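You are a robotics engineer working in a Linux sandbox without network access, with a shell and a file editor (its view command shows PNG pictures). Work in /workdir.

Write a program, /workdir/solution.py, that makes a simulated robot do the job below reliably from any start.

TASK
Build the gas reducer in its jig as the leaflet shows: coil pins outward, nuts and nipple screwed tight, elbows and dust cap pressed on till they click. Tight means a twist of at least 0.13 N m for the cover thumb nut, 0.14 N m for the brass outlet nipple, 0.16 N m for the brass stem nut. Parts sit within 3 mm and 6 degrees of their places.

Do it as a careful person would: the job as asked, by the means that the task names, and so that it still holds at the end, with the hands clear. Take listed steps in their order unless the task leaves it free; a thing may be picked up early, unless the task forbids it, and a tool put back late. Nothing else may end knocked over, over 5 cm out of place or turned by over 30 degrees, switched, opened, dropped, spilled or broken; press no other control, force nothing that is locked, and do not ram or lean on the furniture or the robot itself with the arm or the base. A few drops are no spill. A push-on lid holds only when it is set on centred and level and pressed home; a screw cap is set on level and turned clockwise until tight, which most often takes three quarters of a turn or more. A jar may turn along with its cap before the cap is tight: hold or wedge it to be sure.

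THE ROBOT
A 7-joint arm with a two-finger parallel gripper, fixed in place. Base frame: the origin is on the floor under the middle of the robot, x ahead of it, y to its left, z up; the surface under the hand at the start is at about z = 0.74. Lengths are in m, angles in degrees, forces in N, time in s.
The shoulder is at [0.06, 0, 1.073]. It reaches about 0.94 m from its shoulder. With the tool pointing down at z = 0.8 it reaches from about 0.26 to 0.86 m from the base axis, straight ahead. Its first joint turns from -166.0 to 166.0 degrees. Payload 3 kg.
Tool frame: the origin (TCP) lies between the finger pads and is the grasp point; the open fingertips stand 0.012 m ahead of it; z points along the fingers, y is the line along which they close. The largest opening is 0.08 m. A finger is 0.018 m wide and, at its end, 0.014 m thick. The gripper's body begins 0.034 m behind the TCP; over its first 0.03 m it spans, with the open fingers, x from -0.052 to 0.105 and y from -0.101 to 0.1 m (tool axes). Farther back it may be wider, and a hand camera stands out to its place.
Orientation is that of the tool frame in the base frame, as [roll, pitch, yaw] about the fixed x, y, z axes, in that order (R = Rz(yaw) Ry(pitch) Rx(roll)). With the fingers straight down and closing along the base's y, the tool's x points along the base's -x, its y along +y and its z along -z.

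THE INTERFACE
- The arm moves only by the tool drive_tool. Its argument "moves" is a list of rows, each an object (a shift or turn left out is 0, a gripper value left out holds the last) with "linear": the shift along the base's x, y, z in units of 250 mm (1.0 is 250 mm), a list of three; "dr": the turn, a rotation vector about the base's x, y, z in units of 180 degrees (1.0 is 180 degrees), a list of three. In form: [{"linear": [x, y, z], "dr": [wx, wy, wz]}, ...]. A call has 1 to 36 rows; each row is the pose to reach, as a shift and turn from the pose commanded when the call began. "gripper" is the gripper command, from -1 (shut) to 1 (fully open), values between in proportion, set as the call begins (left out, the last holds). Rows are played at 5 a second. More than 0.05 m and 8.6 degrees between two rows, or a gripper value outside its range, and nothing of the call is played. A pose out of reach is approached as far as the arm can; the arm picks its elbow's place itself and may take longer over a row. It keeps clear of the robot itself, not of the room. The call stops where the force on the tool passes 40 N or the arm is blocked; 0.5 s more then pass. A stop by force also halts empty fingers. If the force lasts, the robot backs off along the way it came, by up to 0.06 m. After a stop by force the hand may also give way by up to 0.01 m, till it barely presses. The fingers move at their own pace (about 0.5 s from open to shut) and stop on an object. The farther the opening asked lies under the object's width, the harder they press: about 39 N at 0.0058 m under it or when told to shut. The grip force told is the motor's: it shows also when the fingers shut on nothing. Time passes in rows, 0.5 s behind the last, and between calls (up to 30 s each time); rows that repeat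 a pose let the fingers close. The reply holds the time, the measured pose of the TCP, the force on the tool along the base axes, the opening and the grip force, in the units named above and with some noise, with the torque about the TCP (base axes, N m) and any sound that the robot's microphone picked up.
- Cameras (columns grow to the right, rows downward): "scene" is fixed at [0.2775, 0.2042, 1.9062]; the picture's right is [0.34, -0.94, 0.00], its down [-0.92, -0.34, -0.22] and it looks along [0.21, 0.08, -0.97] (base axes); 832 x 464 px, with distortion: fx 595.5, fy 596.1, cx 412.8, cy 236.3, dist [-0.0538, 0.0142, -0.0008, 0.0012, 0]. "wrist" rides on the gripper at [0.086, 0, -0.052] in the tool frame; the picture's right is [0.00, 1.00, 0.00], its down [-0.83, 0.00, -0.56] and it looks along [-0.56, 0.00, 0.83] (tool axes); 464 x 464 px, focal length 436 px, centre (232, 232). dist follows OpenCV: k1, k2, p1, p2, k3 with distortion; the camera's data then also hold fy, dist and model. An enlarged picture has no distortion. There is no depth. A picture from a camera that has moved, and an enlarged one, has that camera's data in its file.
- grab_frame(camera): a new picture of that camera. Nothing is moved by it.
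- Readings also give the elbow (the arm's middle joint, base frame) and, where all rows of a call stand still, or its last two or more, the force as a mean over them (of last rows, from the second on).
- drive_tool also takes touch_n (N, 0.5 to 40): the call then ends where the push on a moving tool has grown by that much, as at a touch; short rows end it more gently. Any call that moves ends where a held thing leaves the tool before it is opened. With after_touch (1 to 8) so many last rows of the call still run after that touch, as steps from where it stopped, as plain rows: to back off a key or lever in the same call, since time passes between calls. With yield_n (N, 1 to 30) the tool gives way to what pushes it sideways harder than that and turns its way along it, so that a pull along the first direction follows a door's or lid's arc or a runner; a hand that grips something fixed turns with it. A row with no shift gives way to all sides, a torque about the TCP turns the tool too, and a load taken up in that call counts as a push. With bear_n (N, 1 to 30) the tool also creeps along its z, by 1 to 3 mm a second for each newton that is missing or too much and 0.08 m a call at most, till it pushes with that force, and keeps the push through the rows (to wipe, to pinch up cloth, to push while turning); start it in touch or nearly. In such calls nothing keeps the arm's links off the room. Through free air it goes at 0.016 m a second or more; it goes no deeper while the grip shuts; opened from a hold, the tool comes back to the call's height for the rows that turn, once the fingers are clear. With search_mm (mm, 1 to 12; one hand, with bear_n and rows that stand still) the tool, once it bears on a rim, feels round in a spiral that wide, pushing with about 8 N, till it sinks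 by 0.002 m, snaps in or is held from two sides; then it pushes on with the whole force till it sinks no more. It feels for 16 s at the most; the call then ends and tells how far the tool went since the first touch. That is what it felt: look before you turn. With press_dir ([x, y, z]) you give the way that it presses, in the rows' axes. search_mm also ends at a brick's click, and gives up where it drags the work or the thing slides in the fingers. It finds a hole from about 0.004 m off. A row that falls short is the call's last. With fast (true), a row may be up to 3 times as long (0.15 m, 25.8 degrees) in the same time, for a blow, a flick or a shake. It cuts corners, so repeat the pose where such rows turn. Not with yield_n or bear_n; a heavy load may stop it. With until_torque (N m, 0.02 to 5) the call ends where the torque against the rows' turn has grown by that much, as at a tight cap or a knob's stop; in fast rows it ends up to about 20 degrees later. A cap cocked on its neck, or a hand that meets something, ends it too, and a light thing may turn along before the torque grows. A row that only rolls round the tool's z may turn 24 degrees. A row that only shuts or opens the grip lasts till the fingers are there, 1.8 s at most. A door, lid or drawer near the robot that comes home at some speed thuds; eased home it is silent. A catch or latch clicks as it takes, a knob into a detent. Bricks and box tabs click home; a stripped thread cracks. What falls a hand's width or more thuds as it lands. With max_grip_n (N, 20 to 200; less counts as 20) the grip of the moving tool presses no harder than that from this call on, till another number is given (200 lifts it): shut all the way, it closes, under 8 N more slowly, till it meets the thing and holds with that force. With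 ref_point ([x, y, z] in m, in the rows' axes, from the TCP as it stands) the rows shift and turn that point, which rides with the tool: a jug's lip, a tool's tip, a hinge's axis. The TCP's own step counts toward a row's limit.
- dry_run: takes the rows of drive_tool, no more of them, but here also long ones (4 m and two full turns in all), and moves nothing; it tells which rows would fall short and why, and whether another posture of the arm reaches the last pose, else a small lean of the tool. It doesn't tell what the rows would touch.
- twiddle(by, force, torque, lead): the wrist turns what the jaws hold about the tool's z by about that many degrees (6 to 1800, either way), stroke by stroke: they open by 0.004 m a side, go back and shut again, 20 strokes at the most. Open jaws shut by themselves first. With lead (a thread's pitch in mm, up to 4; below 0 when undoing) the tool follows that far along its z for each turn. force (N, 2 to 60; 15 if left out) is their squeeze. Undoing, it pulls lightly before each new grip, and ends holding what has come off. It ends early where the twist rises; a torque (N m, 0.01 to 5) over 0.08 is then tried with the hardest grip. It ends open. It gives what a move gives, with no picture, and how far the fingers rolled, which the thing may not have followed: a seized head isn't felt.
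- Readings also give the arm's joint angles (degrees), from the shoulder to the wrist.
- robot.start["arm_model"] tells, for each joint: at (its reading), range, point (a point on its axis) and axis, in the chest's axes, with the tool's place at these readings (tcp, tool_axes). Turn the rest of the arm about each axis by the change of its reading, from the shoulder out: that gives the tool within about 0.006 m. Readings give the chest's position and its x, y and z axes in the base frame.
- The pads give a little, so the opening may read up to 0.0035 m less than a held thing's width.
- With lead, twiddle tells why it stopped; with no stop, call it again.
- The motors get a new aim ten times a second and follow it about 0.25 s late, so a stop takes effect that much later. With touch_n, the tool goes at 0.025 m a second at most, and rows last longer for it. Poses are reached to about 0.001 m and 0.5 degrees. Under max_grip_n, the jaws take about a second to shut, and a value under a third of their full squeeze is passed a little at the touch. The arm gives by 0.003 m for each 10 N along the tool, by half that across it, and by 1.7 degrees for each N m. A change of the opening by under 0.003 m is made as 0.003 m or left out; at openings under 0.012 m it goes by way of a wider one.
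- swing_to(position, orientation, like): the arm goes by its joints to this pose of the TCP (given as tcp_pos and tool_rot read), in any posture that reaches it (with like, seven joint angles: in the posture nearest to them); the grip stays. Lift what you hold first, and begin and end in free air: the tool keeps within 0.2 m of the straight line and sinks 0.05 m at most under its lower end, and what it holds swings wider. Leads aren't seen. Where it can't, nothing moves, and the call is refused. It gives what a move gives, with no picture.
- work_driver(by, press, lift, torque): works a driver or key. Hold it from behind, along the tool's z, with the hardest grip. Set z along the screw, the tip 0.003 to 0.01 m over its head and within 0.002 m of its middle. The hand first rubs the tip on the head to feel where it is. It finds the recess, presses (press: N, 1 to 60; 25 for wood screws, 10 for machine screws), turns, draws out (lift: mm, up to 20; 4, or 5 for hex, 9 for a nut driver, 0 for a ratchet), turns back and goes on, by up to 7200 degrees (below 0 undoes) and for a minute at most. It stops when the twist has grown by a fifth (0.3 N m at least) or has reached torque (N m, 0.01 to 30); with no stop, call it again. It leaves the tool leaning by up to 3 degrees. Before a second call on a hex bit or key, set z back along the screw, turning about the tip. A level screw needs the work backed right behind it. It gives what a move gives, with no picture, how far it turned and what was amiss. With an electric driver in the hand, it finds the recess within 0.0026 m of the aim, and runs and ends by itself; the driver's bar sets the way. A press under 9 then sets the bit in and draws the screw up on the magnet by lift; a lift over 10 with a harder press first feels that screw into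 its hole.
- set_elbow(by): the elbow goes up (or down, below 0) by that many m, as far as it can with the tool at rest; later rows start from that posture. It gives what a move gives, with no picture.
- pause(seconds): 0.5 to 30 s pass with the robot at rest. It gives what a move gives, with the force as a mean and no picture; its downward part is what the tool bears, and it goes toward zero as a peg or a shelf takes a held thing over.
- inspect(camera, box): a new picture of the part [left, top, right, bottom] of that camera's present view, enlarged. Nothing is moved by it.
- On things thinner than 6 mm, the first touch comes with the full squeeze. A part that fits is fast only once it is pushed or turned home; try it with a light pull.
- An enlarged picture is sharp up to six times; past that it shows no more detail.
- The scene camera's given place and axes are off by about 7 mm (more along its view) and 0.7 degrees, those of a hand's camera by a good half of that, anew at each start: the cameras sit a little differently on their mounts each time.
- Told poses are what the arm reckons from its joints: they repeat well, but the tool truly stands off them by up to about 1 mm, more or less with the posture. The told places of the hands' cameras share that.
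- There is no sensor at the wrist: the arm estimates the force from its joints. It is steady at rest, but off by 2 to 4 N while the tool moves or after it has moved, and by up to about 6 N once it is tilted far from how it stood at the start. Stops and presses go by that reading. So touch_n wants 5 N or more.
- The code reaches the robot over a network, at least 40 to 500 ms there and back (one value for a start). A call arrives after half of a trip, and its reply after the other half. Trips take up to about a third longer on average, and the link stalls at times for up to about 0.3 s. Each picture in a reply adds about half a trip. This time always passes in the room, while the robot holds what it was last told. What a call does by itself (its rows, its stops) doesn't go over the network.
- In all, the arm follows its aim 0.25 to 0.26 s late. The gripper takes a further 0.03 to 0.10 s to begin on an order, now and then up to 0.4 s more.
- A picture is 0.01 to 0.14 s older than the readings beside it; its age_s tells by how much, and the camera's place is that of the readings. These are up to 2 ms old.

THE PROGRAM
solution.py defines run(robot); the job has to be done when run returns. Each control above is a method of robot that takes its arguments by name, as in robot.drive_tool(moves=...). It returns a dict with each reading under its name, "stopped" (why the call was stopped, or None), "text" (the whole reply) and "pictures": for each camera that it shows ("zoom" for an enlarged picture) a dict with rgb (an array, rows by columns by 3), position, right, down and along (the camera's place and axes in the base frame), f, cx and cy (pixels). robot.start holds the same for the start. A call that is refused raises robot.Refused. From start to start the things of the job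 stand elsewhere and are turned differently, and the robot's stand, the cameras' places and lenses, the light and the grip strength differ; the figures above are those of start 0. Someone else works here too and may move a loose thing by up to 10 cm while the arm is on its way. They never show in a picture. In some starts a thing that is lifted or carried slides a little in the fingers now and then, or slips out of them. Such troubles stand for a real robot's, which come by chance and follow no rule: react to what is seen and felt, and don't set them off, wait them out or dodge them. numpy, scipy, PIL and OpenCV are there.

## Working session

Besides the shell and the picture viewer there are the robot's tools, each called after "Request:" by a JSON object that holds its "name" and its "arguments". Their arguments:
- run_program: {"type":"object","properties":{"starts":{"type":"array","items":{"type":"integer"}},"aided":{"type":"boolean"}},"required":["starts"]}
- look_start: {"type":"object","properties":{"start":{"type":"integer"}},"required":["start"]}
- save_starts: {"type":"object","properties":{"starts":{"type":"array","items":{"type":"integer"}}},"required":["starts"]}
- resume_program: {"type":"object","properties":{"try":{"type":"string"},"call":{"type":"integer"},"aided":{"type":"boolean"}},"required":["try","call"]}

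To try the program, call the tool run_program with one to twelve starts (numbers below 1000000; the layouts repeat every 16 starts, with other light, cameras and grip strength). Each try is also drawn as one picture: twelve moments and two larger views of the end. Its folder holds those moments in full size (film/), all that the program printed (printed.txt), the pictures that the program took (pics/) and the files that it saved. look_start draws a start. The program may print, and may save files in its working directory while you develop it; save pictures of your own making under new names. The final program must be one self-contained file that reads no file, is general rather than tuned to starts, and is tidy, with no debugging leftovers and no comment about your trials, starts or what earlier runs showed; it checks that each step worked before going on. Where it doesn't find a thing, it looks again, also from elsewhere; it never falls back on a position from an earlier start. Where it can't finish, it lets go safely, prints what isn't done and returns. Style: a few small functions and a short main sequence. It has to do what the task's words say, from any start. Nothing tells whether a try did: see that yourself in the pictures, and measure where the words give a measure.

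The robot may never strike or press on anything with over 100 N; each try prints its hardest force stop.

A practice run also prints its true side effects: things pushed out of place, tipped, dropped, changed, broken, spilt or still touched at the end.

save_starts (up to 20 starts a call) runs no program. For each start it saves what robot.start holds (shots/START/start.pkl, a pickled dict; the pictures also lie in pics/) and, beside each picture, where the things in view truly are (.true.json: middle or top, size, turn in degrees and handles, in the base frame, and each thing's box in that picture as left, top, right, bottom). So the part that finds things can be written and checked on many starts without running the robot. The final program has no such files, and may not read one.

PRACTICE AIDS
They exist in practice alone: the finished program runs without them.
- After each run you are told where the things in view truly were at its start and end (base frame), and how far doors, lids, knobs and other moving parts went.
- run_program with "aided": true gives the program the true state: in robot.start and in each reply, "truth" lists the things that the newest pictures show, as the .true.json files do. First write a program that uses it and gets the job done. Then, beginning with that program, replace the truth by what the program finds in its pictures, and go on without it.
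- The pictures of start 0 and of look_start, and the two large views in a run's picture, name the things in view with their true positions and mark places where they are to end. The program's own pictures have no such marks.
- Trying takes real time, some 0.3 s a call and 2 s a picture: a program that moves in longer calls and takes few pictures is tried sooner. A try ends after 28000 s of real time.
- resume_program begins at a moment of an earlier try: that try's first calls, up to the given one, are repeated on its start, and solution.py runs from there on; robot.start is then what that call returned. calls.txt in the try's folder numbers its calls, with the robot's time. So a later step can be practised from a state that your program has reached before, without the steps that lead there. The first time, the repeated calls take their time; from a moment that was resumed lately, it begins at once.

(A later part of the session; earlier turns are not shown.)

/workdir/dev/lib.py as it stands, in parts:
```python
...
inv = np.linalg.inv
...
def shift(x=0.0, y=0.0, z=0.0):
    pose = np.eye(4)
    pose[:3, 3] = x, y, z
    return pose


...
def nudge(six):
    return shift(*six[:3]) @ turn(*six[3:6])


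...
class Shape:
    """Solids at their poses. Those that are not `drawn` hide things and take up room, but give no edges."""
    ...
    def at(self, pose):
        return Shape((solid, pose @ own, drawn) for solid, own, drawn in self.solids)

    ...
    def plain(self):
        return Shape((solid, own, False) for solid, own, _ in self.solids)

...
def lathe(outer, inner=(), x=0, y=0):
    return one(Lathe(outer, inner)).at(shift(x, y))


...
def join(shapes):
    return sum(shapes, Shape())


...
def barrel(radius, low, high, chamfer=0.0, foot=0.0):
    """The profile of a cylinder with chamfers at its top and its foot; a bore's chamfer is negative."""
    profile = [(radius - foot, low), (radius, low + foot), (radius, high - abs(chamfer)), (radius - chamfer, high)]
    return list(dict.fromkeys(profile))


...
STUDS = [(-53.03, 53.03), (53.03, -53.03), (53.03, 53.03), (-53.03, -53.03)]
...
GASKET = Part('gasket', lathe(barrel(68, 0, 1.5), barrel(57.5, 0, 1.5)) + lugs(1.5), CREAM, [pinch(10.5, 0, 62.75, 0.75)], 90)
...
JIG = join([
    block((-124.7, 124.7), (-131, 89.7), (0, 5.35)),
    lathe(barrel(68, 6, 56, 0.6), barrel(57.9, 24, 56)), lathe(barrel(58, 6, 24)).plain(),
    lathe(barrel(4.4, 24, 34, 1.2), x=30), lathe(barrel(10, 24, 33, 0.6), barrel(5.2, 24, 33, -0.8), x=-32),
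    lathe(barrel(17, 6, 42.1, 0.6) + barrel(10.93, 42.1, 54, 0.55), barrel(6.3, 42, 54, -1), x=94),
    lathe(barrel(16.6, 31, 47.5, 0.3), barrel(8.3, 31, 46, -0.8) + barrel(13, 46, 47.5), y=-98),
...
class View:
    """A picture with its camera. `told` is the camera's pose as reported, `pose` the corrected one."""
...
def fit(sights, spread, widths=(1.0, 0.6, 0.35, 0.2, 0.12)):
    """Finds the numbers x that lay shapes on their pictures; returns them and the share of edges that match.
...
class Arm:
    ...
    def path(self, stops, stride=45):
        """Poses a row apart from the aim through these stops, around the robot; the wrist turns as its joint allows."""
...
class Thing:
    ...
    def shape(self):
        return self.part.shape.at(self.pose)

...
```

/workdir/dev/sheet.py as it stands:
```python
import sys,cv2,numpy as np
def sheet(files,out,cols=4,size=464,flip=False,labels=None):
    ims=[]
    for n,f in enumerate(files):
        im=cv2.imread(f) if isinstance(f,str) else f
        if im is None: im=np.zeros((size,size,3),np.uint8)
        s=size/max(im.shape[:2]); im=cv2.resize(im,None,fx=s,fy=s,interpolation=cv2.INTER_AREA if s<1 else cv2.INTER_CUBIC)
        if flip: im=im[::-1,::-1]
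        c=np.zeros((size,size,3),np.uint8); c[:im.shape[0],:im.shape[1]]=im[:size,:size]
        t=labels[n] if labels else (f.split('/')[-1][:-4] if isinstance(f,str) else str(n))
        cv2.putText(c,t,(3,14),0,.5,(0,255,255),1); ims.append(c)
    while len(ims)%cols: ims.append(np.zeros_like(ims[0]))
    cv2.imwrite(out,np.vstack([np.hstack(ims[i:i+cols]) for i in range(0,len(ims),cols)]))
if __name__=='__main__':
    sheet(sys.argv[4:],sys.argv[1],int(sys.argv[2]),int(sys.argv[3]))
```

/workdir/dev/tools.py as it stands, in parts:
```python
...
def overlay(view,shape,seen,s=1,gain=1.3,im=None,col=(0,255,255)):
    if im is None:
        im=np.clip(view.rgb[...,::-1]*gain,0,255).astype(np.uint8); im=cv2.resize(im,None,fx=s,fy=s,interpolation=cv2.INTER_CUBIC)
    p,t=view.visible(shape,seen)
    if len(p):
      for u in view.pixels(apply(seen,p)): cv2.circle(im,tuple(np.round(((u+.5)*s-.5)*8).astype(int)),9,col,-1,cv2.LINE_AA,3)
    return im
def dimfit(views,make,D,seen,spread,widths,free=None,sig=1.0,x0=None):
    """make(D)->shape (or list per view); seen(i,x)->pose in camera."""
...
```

```bash
cd /workdir; cat >> dev/tools.py <<'E'
import json,glob,re
def run_pics(run):
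    """call number -> picture dict"""
    calls=[int(l.split()[0]) for l in open(run+'/calls.txt') if 'inspect' in l or 'grab_frame' in l]
    files=sorted(f for f in glob.glob(run+'/pics/*.png') if not f.split('/')[-1].startswith('000_'))
    return dict(zip(calls,files))
def pic(f):
    d=json.load(open(f[:-4]+'.json')); d['rgb']=cv2.imread(f)[...,::-1].copy(); return d
def st(run,n): return pickle.load(open(f'{run}/state{n}.pkl','rb'))['state']
np.set_printoptions(precision=2,suppress=True,linewidth=200)
E
cat > /tmp/a.py <<'E'
import sys; sys.path.insert(0,'dev')
from tools import *
for run,n,cs in (('runs/017_start1',141,(136,138,140)),('runs/017_start7',160,None)):
    P=run_pics(run); S=st(run,n); jig=S['fix']['JIG']
    cs=cs or [c for c in P if c<n][-3:]
    vs=[View(pic(P[c]),S['corr']) for c in cs]; print([P[c] for c in cs])
    # casting first
    C=Shape(e for e in JIG.solids[1:])
    G=GASKET.shape.at(shift(z=56))
    x,m=fit([(v,C+G.plain(),lambda x,v=v: inv(v.pose)@jig@nudge(x)) for v in vs],(2,2,.3,.1,.1,1),(1.6,1,.6,.35,.2)); print('casting',x,m)
    J=jig@nudge(x)
    def make(D): return lathe(barrel(D['R'],0,D['t']),barrel(D['r'],0,D['t']))+join(lathe(barrel(D['L'],0,D['t']),barrel(D['l'],0,D['t']),a*D['s']/53.03,b*D['s']/53.03) for a,b in STUDS)+C.plain().at(shift(z=-56))
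    x,D=dimfit(vs,make,dict(R=68,r=57.5,t=1.5,L=9,l=3.4,s=53.03),lambda i,x: inv(vs[i].pose)@J@shift(z=56)@nudge(x),(1,1,.1,.1,.1,1),(1.6,1,.6,.35,.2,.12),sig=2)
    ims=[overlay(v,make(D),inv(v.pose)@J@shift(z=56)@nudge(x),2) for v in vs]
sheet(ims[:2],'/tmp/s.png',2,928)
E
python /tmp/a.py
```

```text
['runs/017_start1/pics/164_zoom.png', 'runs/017_start1/pics/166_zoom.png', 'runs/017_start1/pics/168_zoom.png']
casting [ 0.13  0.27  0.05 -0.05  0.02 -0.  ] 0.359015955537478
match [0.71 0.65 0.64] x [ 0.02 -0.02 -0.13 -0.01 -0.07 -0.01]
R=68.01, r=56.84, t=1.50?, L=9.03, l=3.73, s=53.11
['runs/017_start7/pics/186_zoom.png', 'runs/017_start7/pics/188_zoom.png', 'runs/017_start7/pics/190_zoom.png']
casting [-1.25 -0.32 -0.04 -0.02 -0.1   0.15] 0.29110908682579584
match [0.65 0.61 0.63] x [-0.21  0.29 -0.08  0.    0.02  0.07]
R=68.06, r=56.72, t=1.50?, L=9.17, l=3.64, s=53.04
```

View /tmp/s.png

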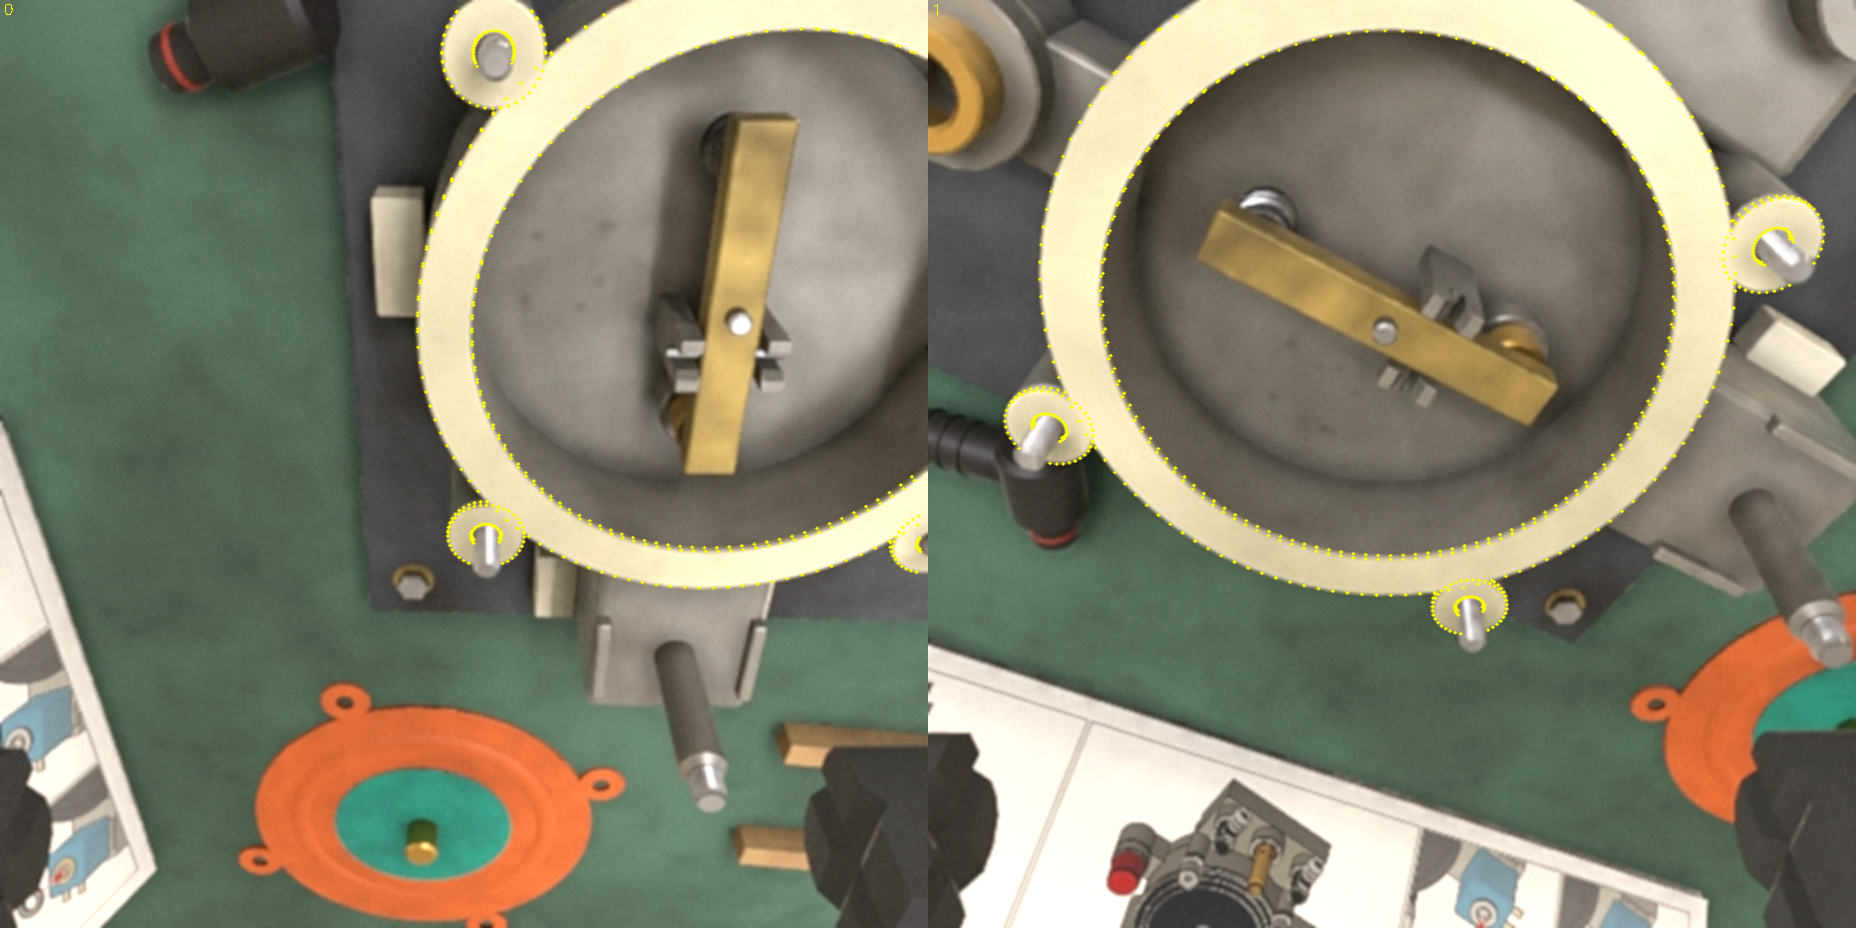

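```bash
cd /workdir; cat > /tmp/a.py <<'E'
import sys; sys.path.insert(0,'dev')
from tools import *
C=Shape(e for e in JIG.solids[1:])
ims=[]
def lug(D,t): return join(lathe(barrel(D['L'],0,t),barrel(D['l'],0,t),a,b) for a,b in STUDS)
def dia(D): return lathe(barrel(D['R'],0,D['t'])+barrel(D['g'],D['t'],D['gt'])+barrel(D['p'],D['gt'],D['h'],1))+lug(D,D['t'])+C.plain().at(shift(z=-57.5))
def cov(D): return lathe(barrel(D['R'],0,D['t'])+[(D['a'],D['t'])])+lathe([(60,3.3),(42,12),(16,15.6)]).plain()+lathe(barrel(D['b'],D['bz'],D['h'],1.2)+barrel(D['c'],D['h'],D['h']+.4))+lug(D,D['t'])+C.plain().at(shift(z=-59.2))
for run,ns in (('runs/017_start1',(155,204)),('runs/017_start7',(175,203))):
  for n,make,D,z in ((ns[0],dia,dict(R=68,t=1.7,g=35.8,gt=2.9,p=6.5,h=15,L=9,l=3.4),57.5),(ns[1],cov,dict(R=68,t=3.3,a=60,b=16,bz=15.6,h=27.6,c=11.1,L=9,l=3.4),59.2)):
    P=run_pics(run); S=st(run,n); jig=S['fix']['JIG']
    cs=[c for c in P if c<n][-1:]
    vs=[View(pic(P[c]),S['corr']) for c in cs]
    x,m=fit([(v,C+make(D).at(shift(z=z)).plain(),lambda x,v=v: inv(v.pose)@jig@nudge(x)) for v in vs],(2,2,.1,.02,.02,1),(1.6,1,.6,.35,.2)); print('casting',x,m)
    J=jig@nudge(x)
    x,D=dimfit(vs,make,D,lambda i,x: inv(vs[i].pose)@J@shift(z=z)@nudge(x),(1,1,.1,.1,.1,1),(1,.6,.35,.2,.12),sig=1)
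    ims+=[overlay(v,make(D),inv(v.pose)@J@shift(z=z)@nudge(x),2) for v in vs]
sheet(ims,'/tmp/s.png',2,800)
E
python /tmp/a.py
```

```text
casting [ 0.12  0.03  0.26 -0.   -0.    0.02] 0.45969621584651144
match [0.69] x [-0.19  0.21  0.04  0.01 -0.02 -0.11]
R=68.41, t=0.78?, g=35.91, gt=2.16?, p=6.53, h=15.47?, L=9.30, l=3.03
casting [-0.45  1.13  0.12 -0.01 -0.01  0.04] 0.49043518270638153
match [0.61] x [-1.05 -0.03 -0.01  0.01 -0.02 -0.05]
R=67.91, t=4.30?, a=60.02?, b=16.04, bz=15.60?, h=27.96?, c=11.13, L=8.51, l=3.76
casting [-1.08  0.87  0.04 -0.   -0.01  0.29] 0.360243656656353
match [0.67] x [ 0.64  0.08  0.03  0.02 -0.02  0.03]
R=68.05, t=1.40?, g=35.67, gt=2.61?, p=6.60, h=15.94?, L=9.30, l=3.65
casting [-0.91  0.98  0.03 -0.   -0.01  0.28] 0.42276080238870223
match [0.52] x [ 0.42 -0.32 -0.01 -0.01  0.01 -0.11]
R=67.89?, t=3.98?, a=60.14?, b=16.07, bz=15.60?, h=27.45?, c=11.27, L=8.56, l=3.52?
```

View /tmp/s.png

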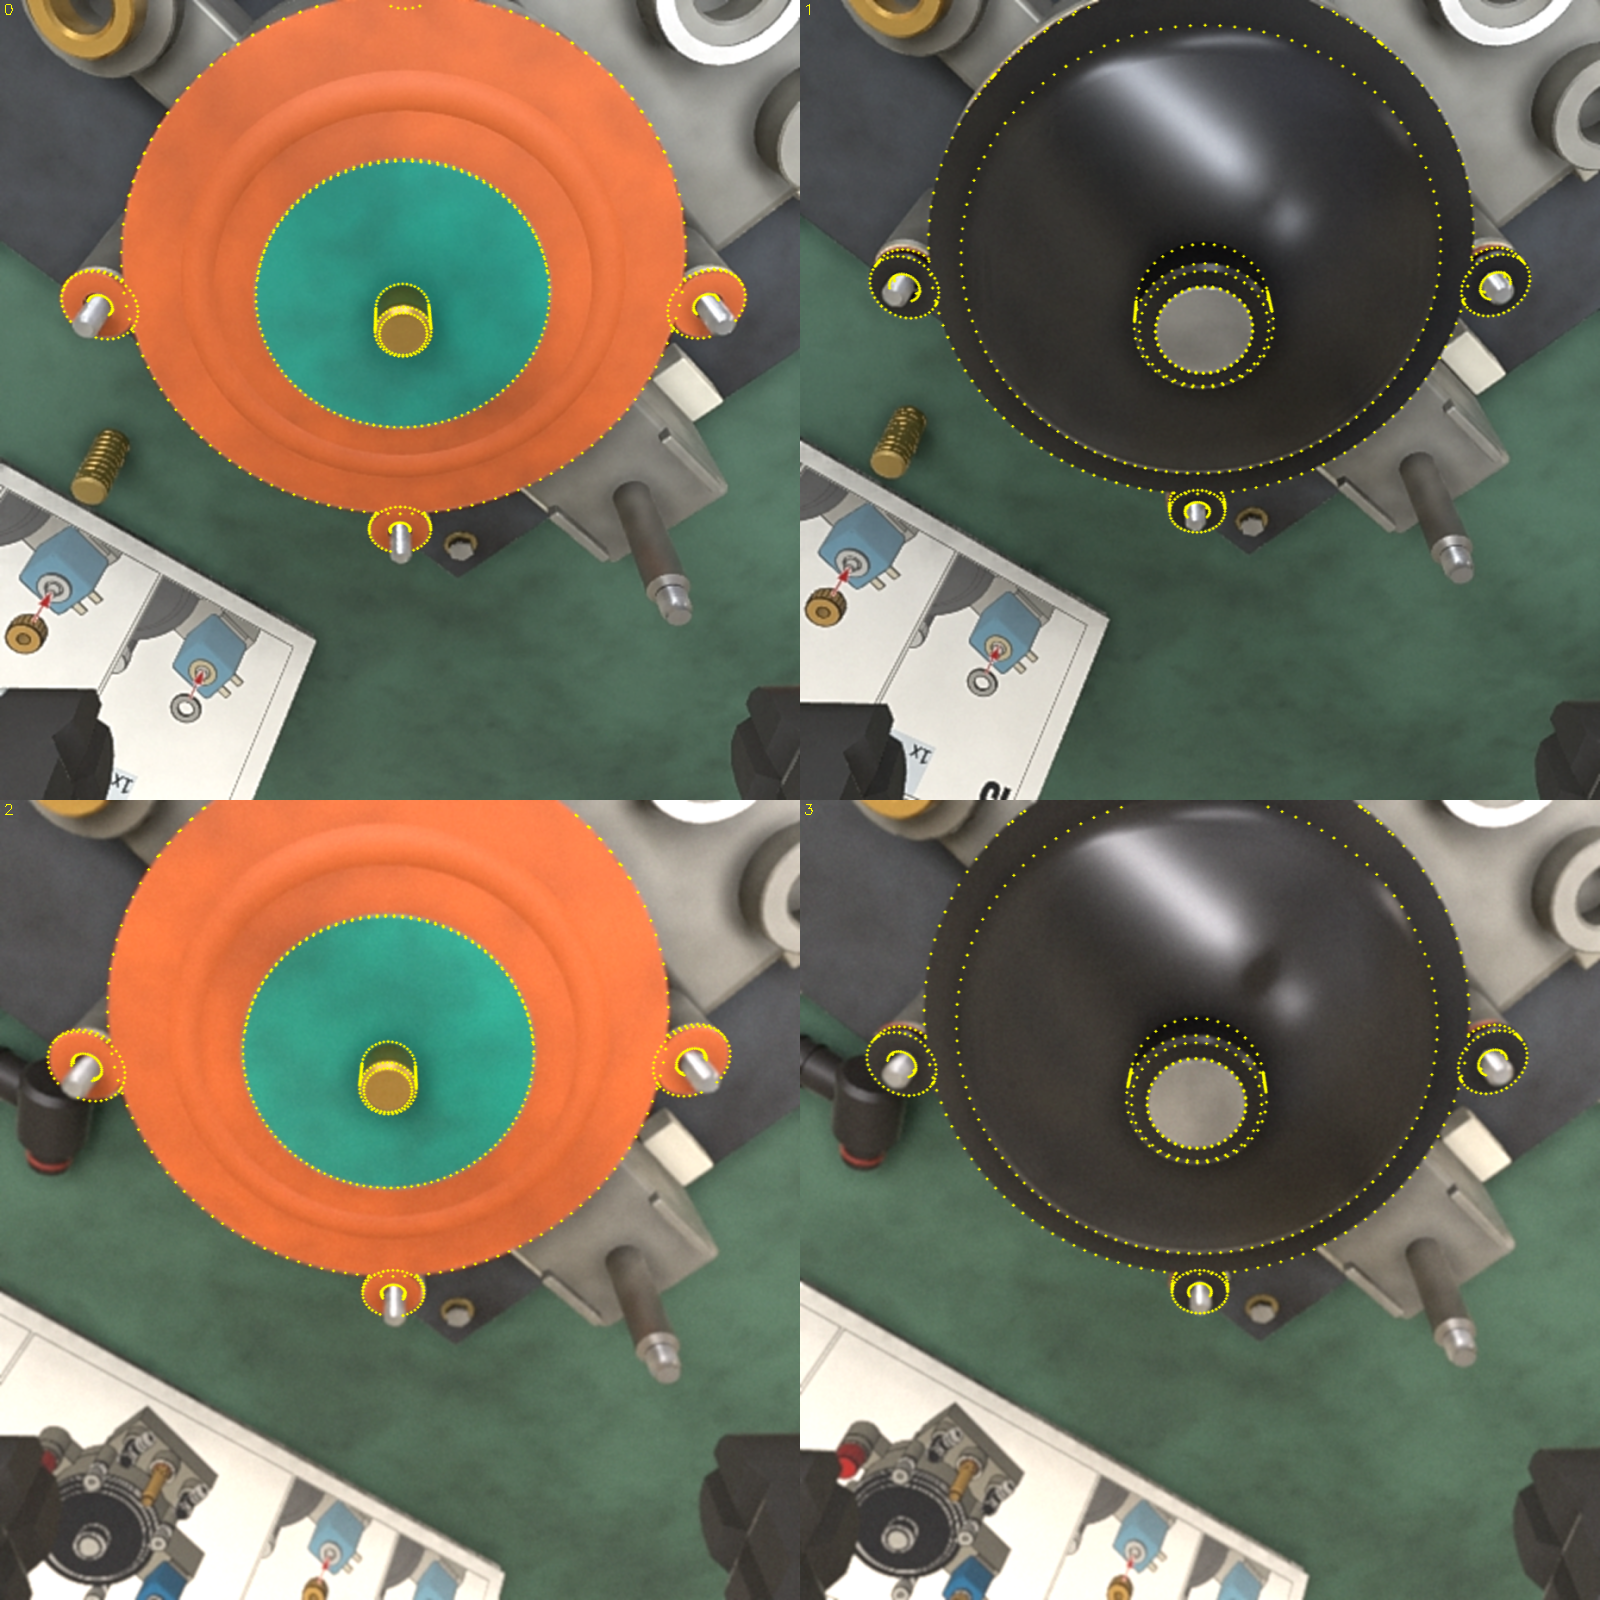

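```bash
cd /workdir; grep "^ rec" runs/017_start7/log.txt | head -40; grep "^ rec" runs/017_start0/log.txt | head -24; python - <<'E'
import json,glob
for n in range(16):
    seen={}
    for f in glob.glob(f'/workdir/shots/{n}/pics/*.true.json'):
        for t in json.load(open(f))['things']:
            if t.get('tilt',0)>2: seen[(t['name'],tuple(t['centre']))]=t['tilt']
    print(n,[(k[0].split()[-1],v) for k,v in seen.items()])
E
```

```text
 rec m3 [726.  53.] 42 ('lever', 0.55, 'tilt', 0) 3.2
 rec m4 [715. -64.] 28 ('elbow', 0.22, 'tilt', 90) 6.7
 rec m5 [374. -64.] 12 ('thumb nut', 0.36, 'tilt', 0) 1.5
 rec m6 [399.   5.] 12 ('thumb nut', 0.36, 'tilt', 0) 1.9
 rec m7 [ 448. -273.] 32 ('coil', 0.72, 'tilt', 0) 2.6
 rec m8 [ 448. -179.] 34 ('nipple', 0.52, 'tilt', 92) 3.7
 rec m9 [ 388. -388.] 22 ('dust cap', 0.51, 'tilt', 0) 0.5
 rec m10 [ 451. -339.] 14 ('wide spring', 0.36, 'tilt', 0) 1.1
 rec m11 [ 507. -346.] 12 ('thumb nut', 0.48, 'tilt', 0) 1.7
 rec m12 [ 442. -387.] 12 ('valve seat', 0.76, 'tilt', 0) 1.3
 rec m13 [ 362. -216.] 9 None 1.4
 rec m14 [ 596. -455.] 13 ('thumb nut', 0.5, 'tilt', 0) 1.2
 rec m15 [ 563. -345.] 10 ('narrow spring', 0.42, 'tilt', 0) 1.4
 rec m16 [ 504. -407.] 28 ('elbow', 0.52, 'tilt', 90) 4.0
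 rec m17 [ 390. -496.] 15 ('stem nut', 0.54, 'tilt', 0) 0.9
 rec m18 [475. 220.] 87 ('gasket', 0.49, 'tilt', 0) 3.1
 rec m19 [579. 423.] 82 ('cover', 0.57, 'tilt', 0) 0.7
 rec m20 [671. 239.] 85 ('diaphragm', 0.68, 'tilt', 0) 0.8
 rec m22 [ 558. -293.] 10 ('narrow spring', 0.4, 'tilt', 0) 1.5
 rec m30 [439. 381.] 41 ('lever', 0.44, 'tilt', 0) 1.6
 rec m60 [ 362. -216.] 9 None 1.3
 rec m61 [ 362. -216.] 9 None 1.4
 rec m62 [522. 192.] 22 None 0.1
 rec m63 [ 362. -216.] 9 ('valve seat', 0.2, 'tilt', 180) 1.4
 rec m64 [695. -30.] 10 None 4.6
 rec m65 [ 935. -546.] 13 None 0.8
 rec m66 [374. -65.] 12 ('thumb nut', 0.37, 'tilt', 0) 2.0
 rec m71 [595. 367.] 12 ('thumb nut', 0.53, 'tilt', 0) 0.8
 rec m76 [594. 366.] 12 ('thumb nut', 0.52, 'tilt', 0) 0.9
 rec m78 [596. 366.] 12 ('thumb nut', 0.53, 'tilt', 0) 1.0
 rec m83 [596. 366.] 12 ('thumb nut', 0.52, 'tilt', 0) 0.9
 rec m88 [594. 366.] 12 ('thumb nut', 0.52, 'tilt', 0) 1.0
 rec m93 [594. 366.] 12 ('thumb nut', 0.53, 'tilt', 0) 1.0
 rec m97 [697. -28.] 11 None 5.6
 rec m98 [696. -29.] 11 None 6.2
 rec m3 [543. 250.] 13 ('wide spring', 0.44, 'tilt', 0) 1.3
 rec m4 [653. 421.] 17 ('strainer', 0.67, 'tilt', 90) 1.8
 rec m5 [506. 212.] 11 ('narrow spring', 0.45, 'tilt', 0) 0.8
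 rec m6 [461. 167.] 32 ('coil', 0.61, 'tilt', 0) 3.5
 rec m7 [363. 286.] 34 ('nipple', 0.51, 'tilt', 92) 4.2
 rec m8 [497. 112.] 21 ('dust cap', 0.53, 'tilt', 0) 0.7
 rec m9 [389. 232.] 12 ('thumb nut', 0.69, 'tilt', 0) 2.5
 rec m10 [556. 161.] 12 ('thumb nut', 0.58, 'tilt', 0) 2.1
 rec m11 [605.  81.] 42 ('lever', 0.47, 'tilt', 0) 1.7
 rec m12 [848. 369.] 29 ('elbow', 0.52, 'tilt', 90) 2.1
 rec m13 [871. 291.] 28 ('elbow', 0.54, 'tilt', 90) 3.4
 rec m14 [903. 150.] 16 ('stem nut', 0.72, 'tilt', 0) 1.2
 rec m15 [709.  58.] 12 ('thumb nut', 0.57, 'tilt', 0) 1.3
 rec m16 [762. -52.] 12 ('thumb nut', 0.54, 'tilt', 0) 0.8
 rec m17 [692. -10.] 10 ('valve seat', 0.83, 'tilt', 0) 1.1
 rec m18 [338. 603.] 86 ('diaphragm', 0.74, 'tilt', 0) 0.6
 rec m19 [163. 705.] 83 ('cover', 0.61, 'tilt', 0) 1.0
 rec m29 [219. 482.] 86 ('gasket', 0.59, 'tilt', 0) 3.6
 rec m34 [126. 550.] 84 ('gasket', 0.35, 'tilt', 0) 1.7
 rec m35 [127. 550.] 85 ('gasket', 0.36, 'tilt', 0) 1.7
 rec m36 [126. 550.] 85 ('gasket', 0.36, 'tilt', 0) 1.6
 rec m37 [126. 550.] 84 ('gasket', 0.36, 'tilt', 0) 1.5
 rec m38 [126. 550.] 84 ('gasket', 0.36, 'tilt', 0) 1.5
 rec m39 [127. 550.] 85 ('gasket', 0.35, 'tilt', 0) 1.5
0 [('strainer', 90), ('elbow', 90)]
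1 [('elbow', 90)]
2 [('elbow', 90)]
3 [('elbow', 90)]
4 [('seat', 69), ('elbow', 90)]
5 [('elbow', 90)]
6 [('elbow', 90)]
7 [('elbow', 76)]
8 [('elbow', 90)]
9 [('elbow', 93)]
10 [('elbow', 90)]
11 [('elbow', 90)]
12 [('elbow', 90)]
13 [('elbow', 90)]
14 [('elbow', 90)]
15 [('elbow', 90)]
```

```bash
cd /workdir; cd runs/017_start7; python ../../dev/sheet.py /tmp/s.png 4 464 m004.jpg m013.jpg m060.jpg m063.jpg m064.jpg m097.jpg m062.jpg m065.jpg; cat ../../dev/rec.py
```

```text
# replay recognitions offline: rec.py run_dir...
import sys,pickle,time; sys.path.insert(0,'/workdir/dev')
from tools import *
import lib
for path in sys.argv[1:]:
    d=pickle.load(open(path+'/survey.pkl','rb')); b=load_bench(d['state']); out=[]
    for n,r in enumerate(d['recs']):
        b.things=[Thing(next(p for p in PARTS if p.name==k),p) for k,p in r['things']]; b.arm.pose=r['pose']; b.green=r['green']
        b.arm.view=lambda c,rad:View(r['pic'],b.arm.correction)
        log=[]; _s=lib.settle
        def st(*a): t=_s(*a); log.append((t,t.match)); return t
        lib.settle=st; t0=time.time(); t=b.recognise(r['centre'],r['radius']); lib.settle=_s
        log.sort(key=lambda p:-p[0].match)
        print(n,round(r['radius']),round(time.time()-t0,1),' | '.join(f"{x.part.name} {angle(x.pose[:3,2],(0,0,1)):.0f} {x.match:.2f} ({m:.2f})" for x,m in log[:3]))
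```

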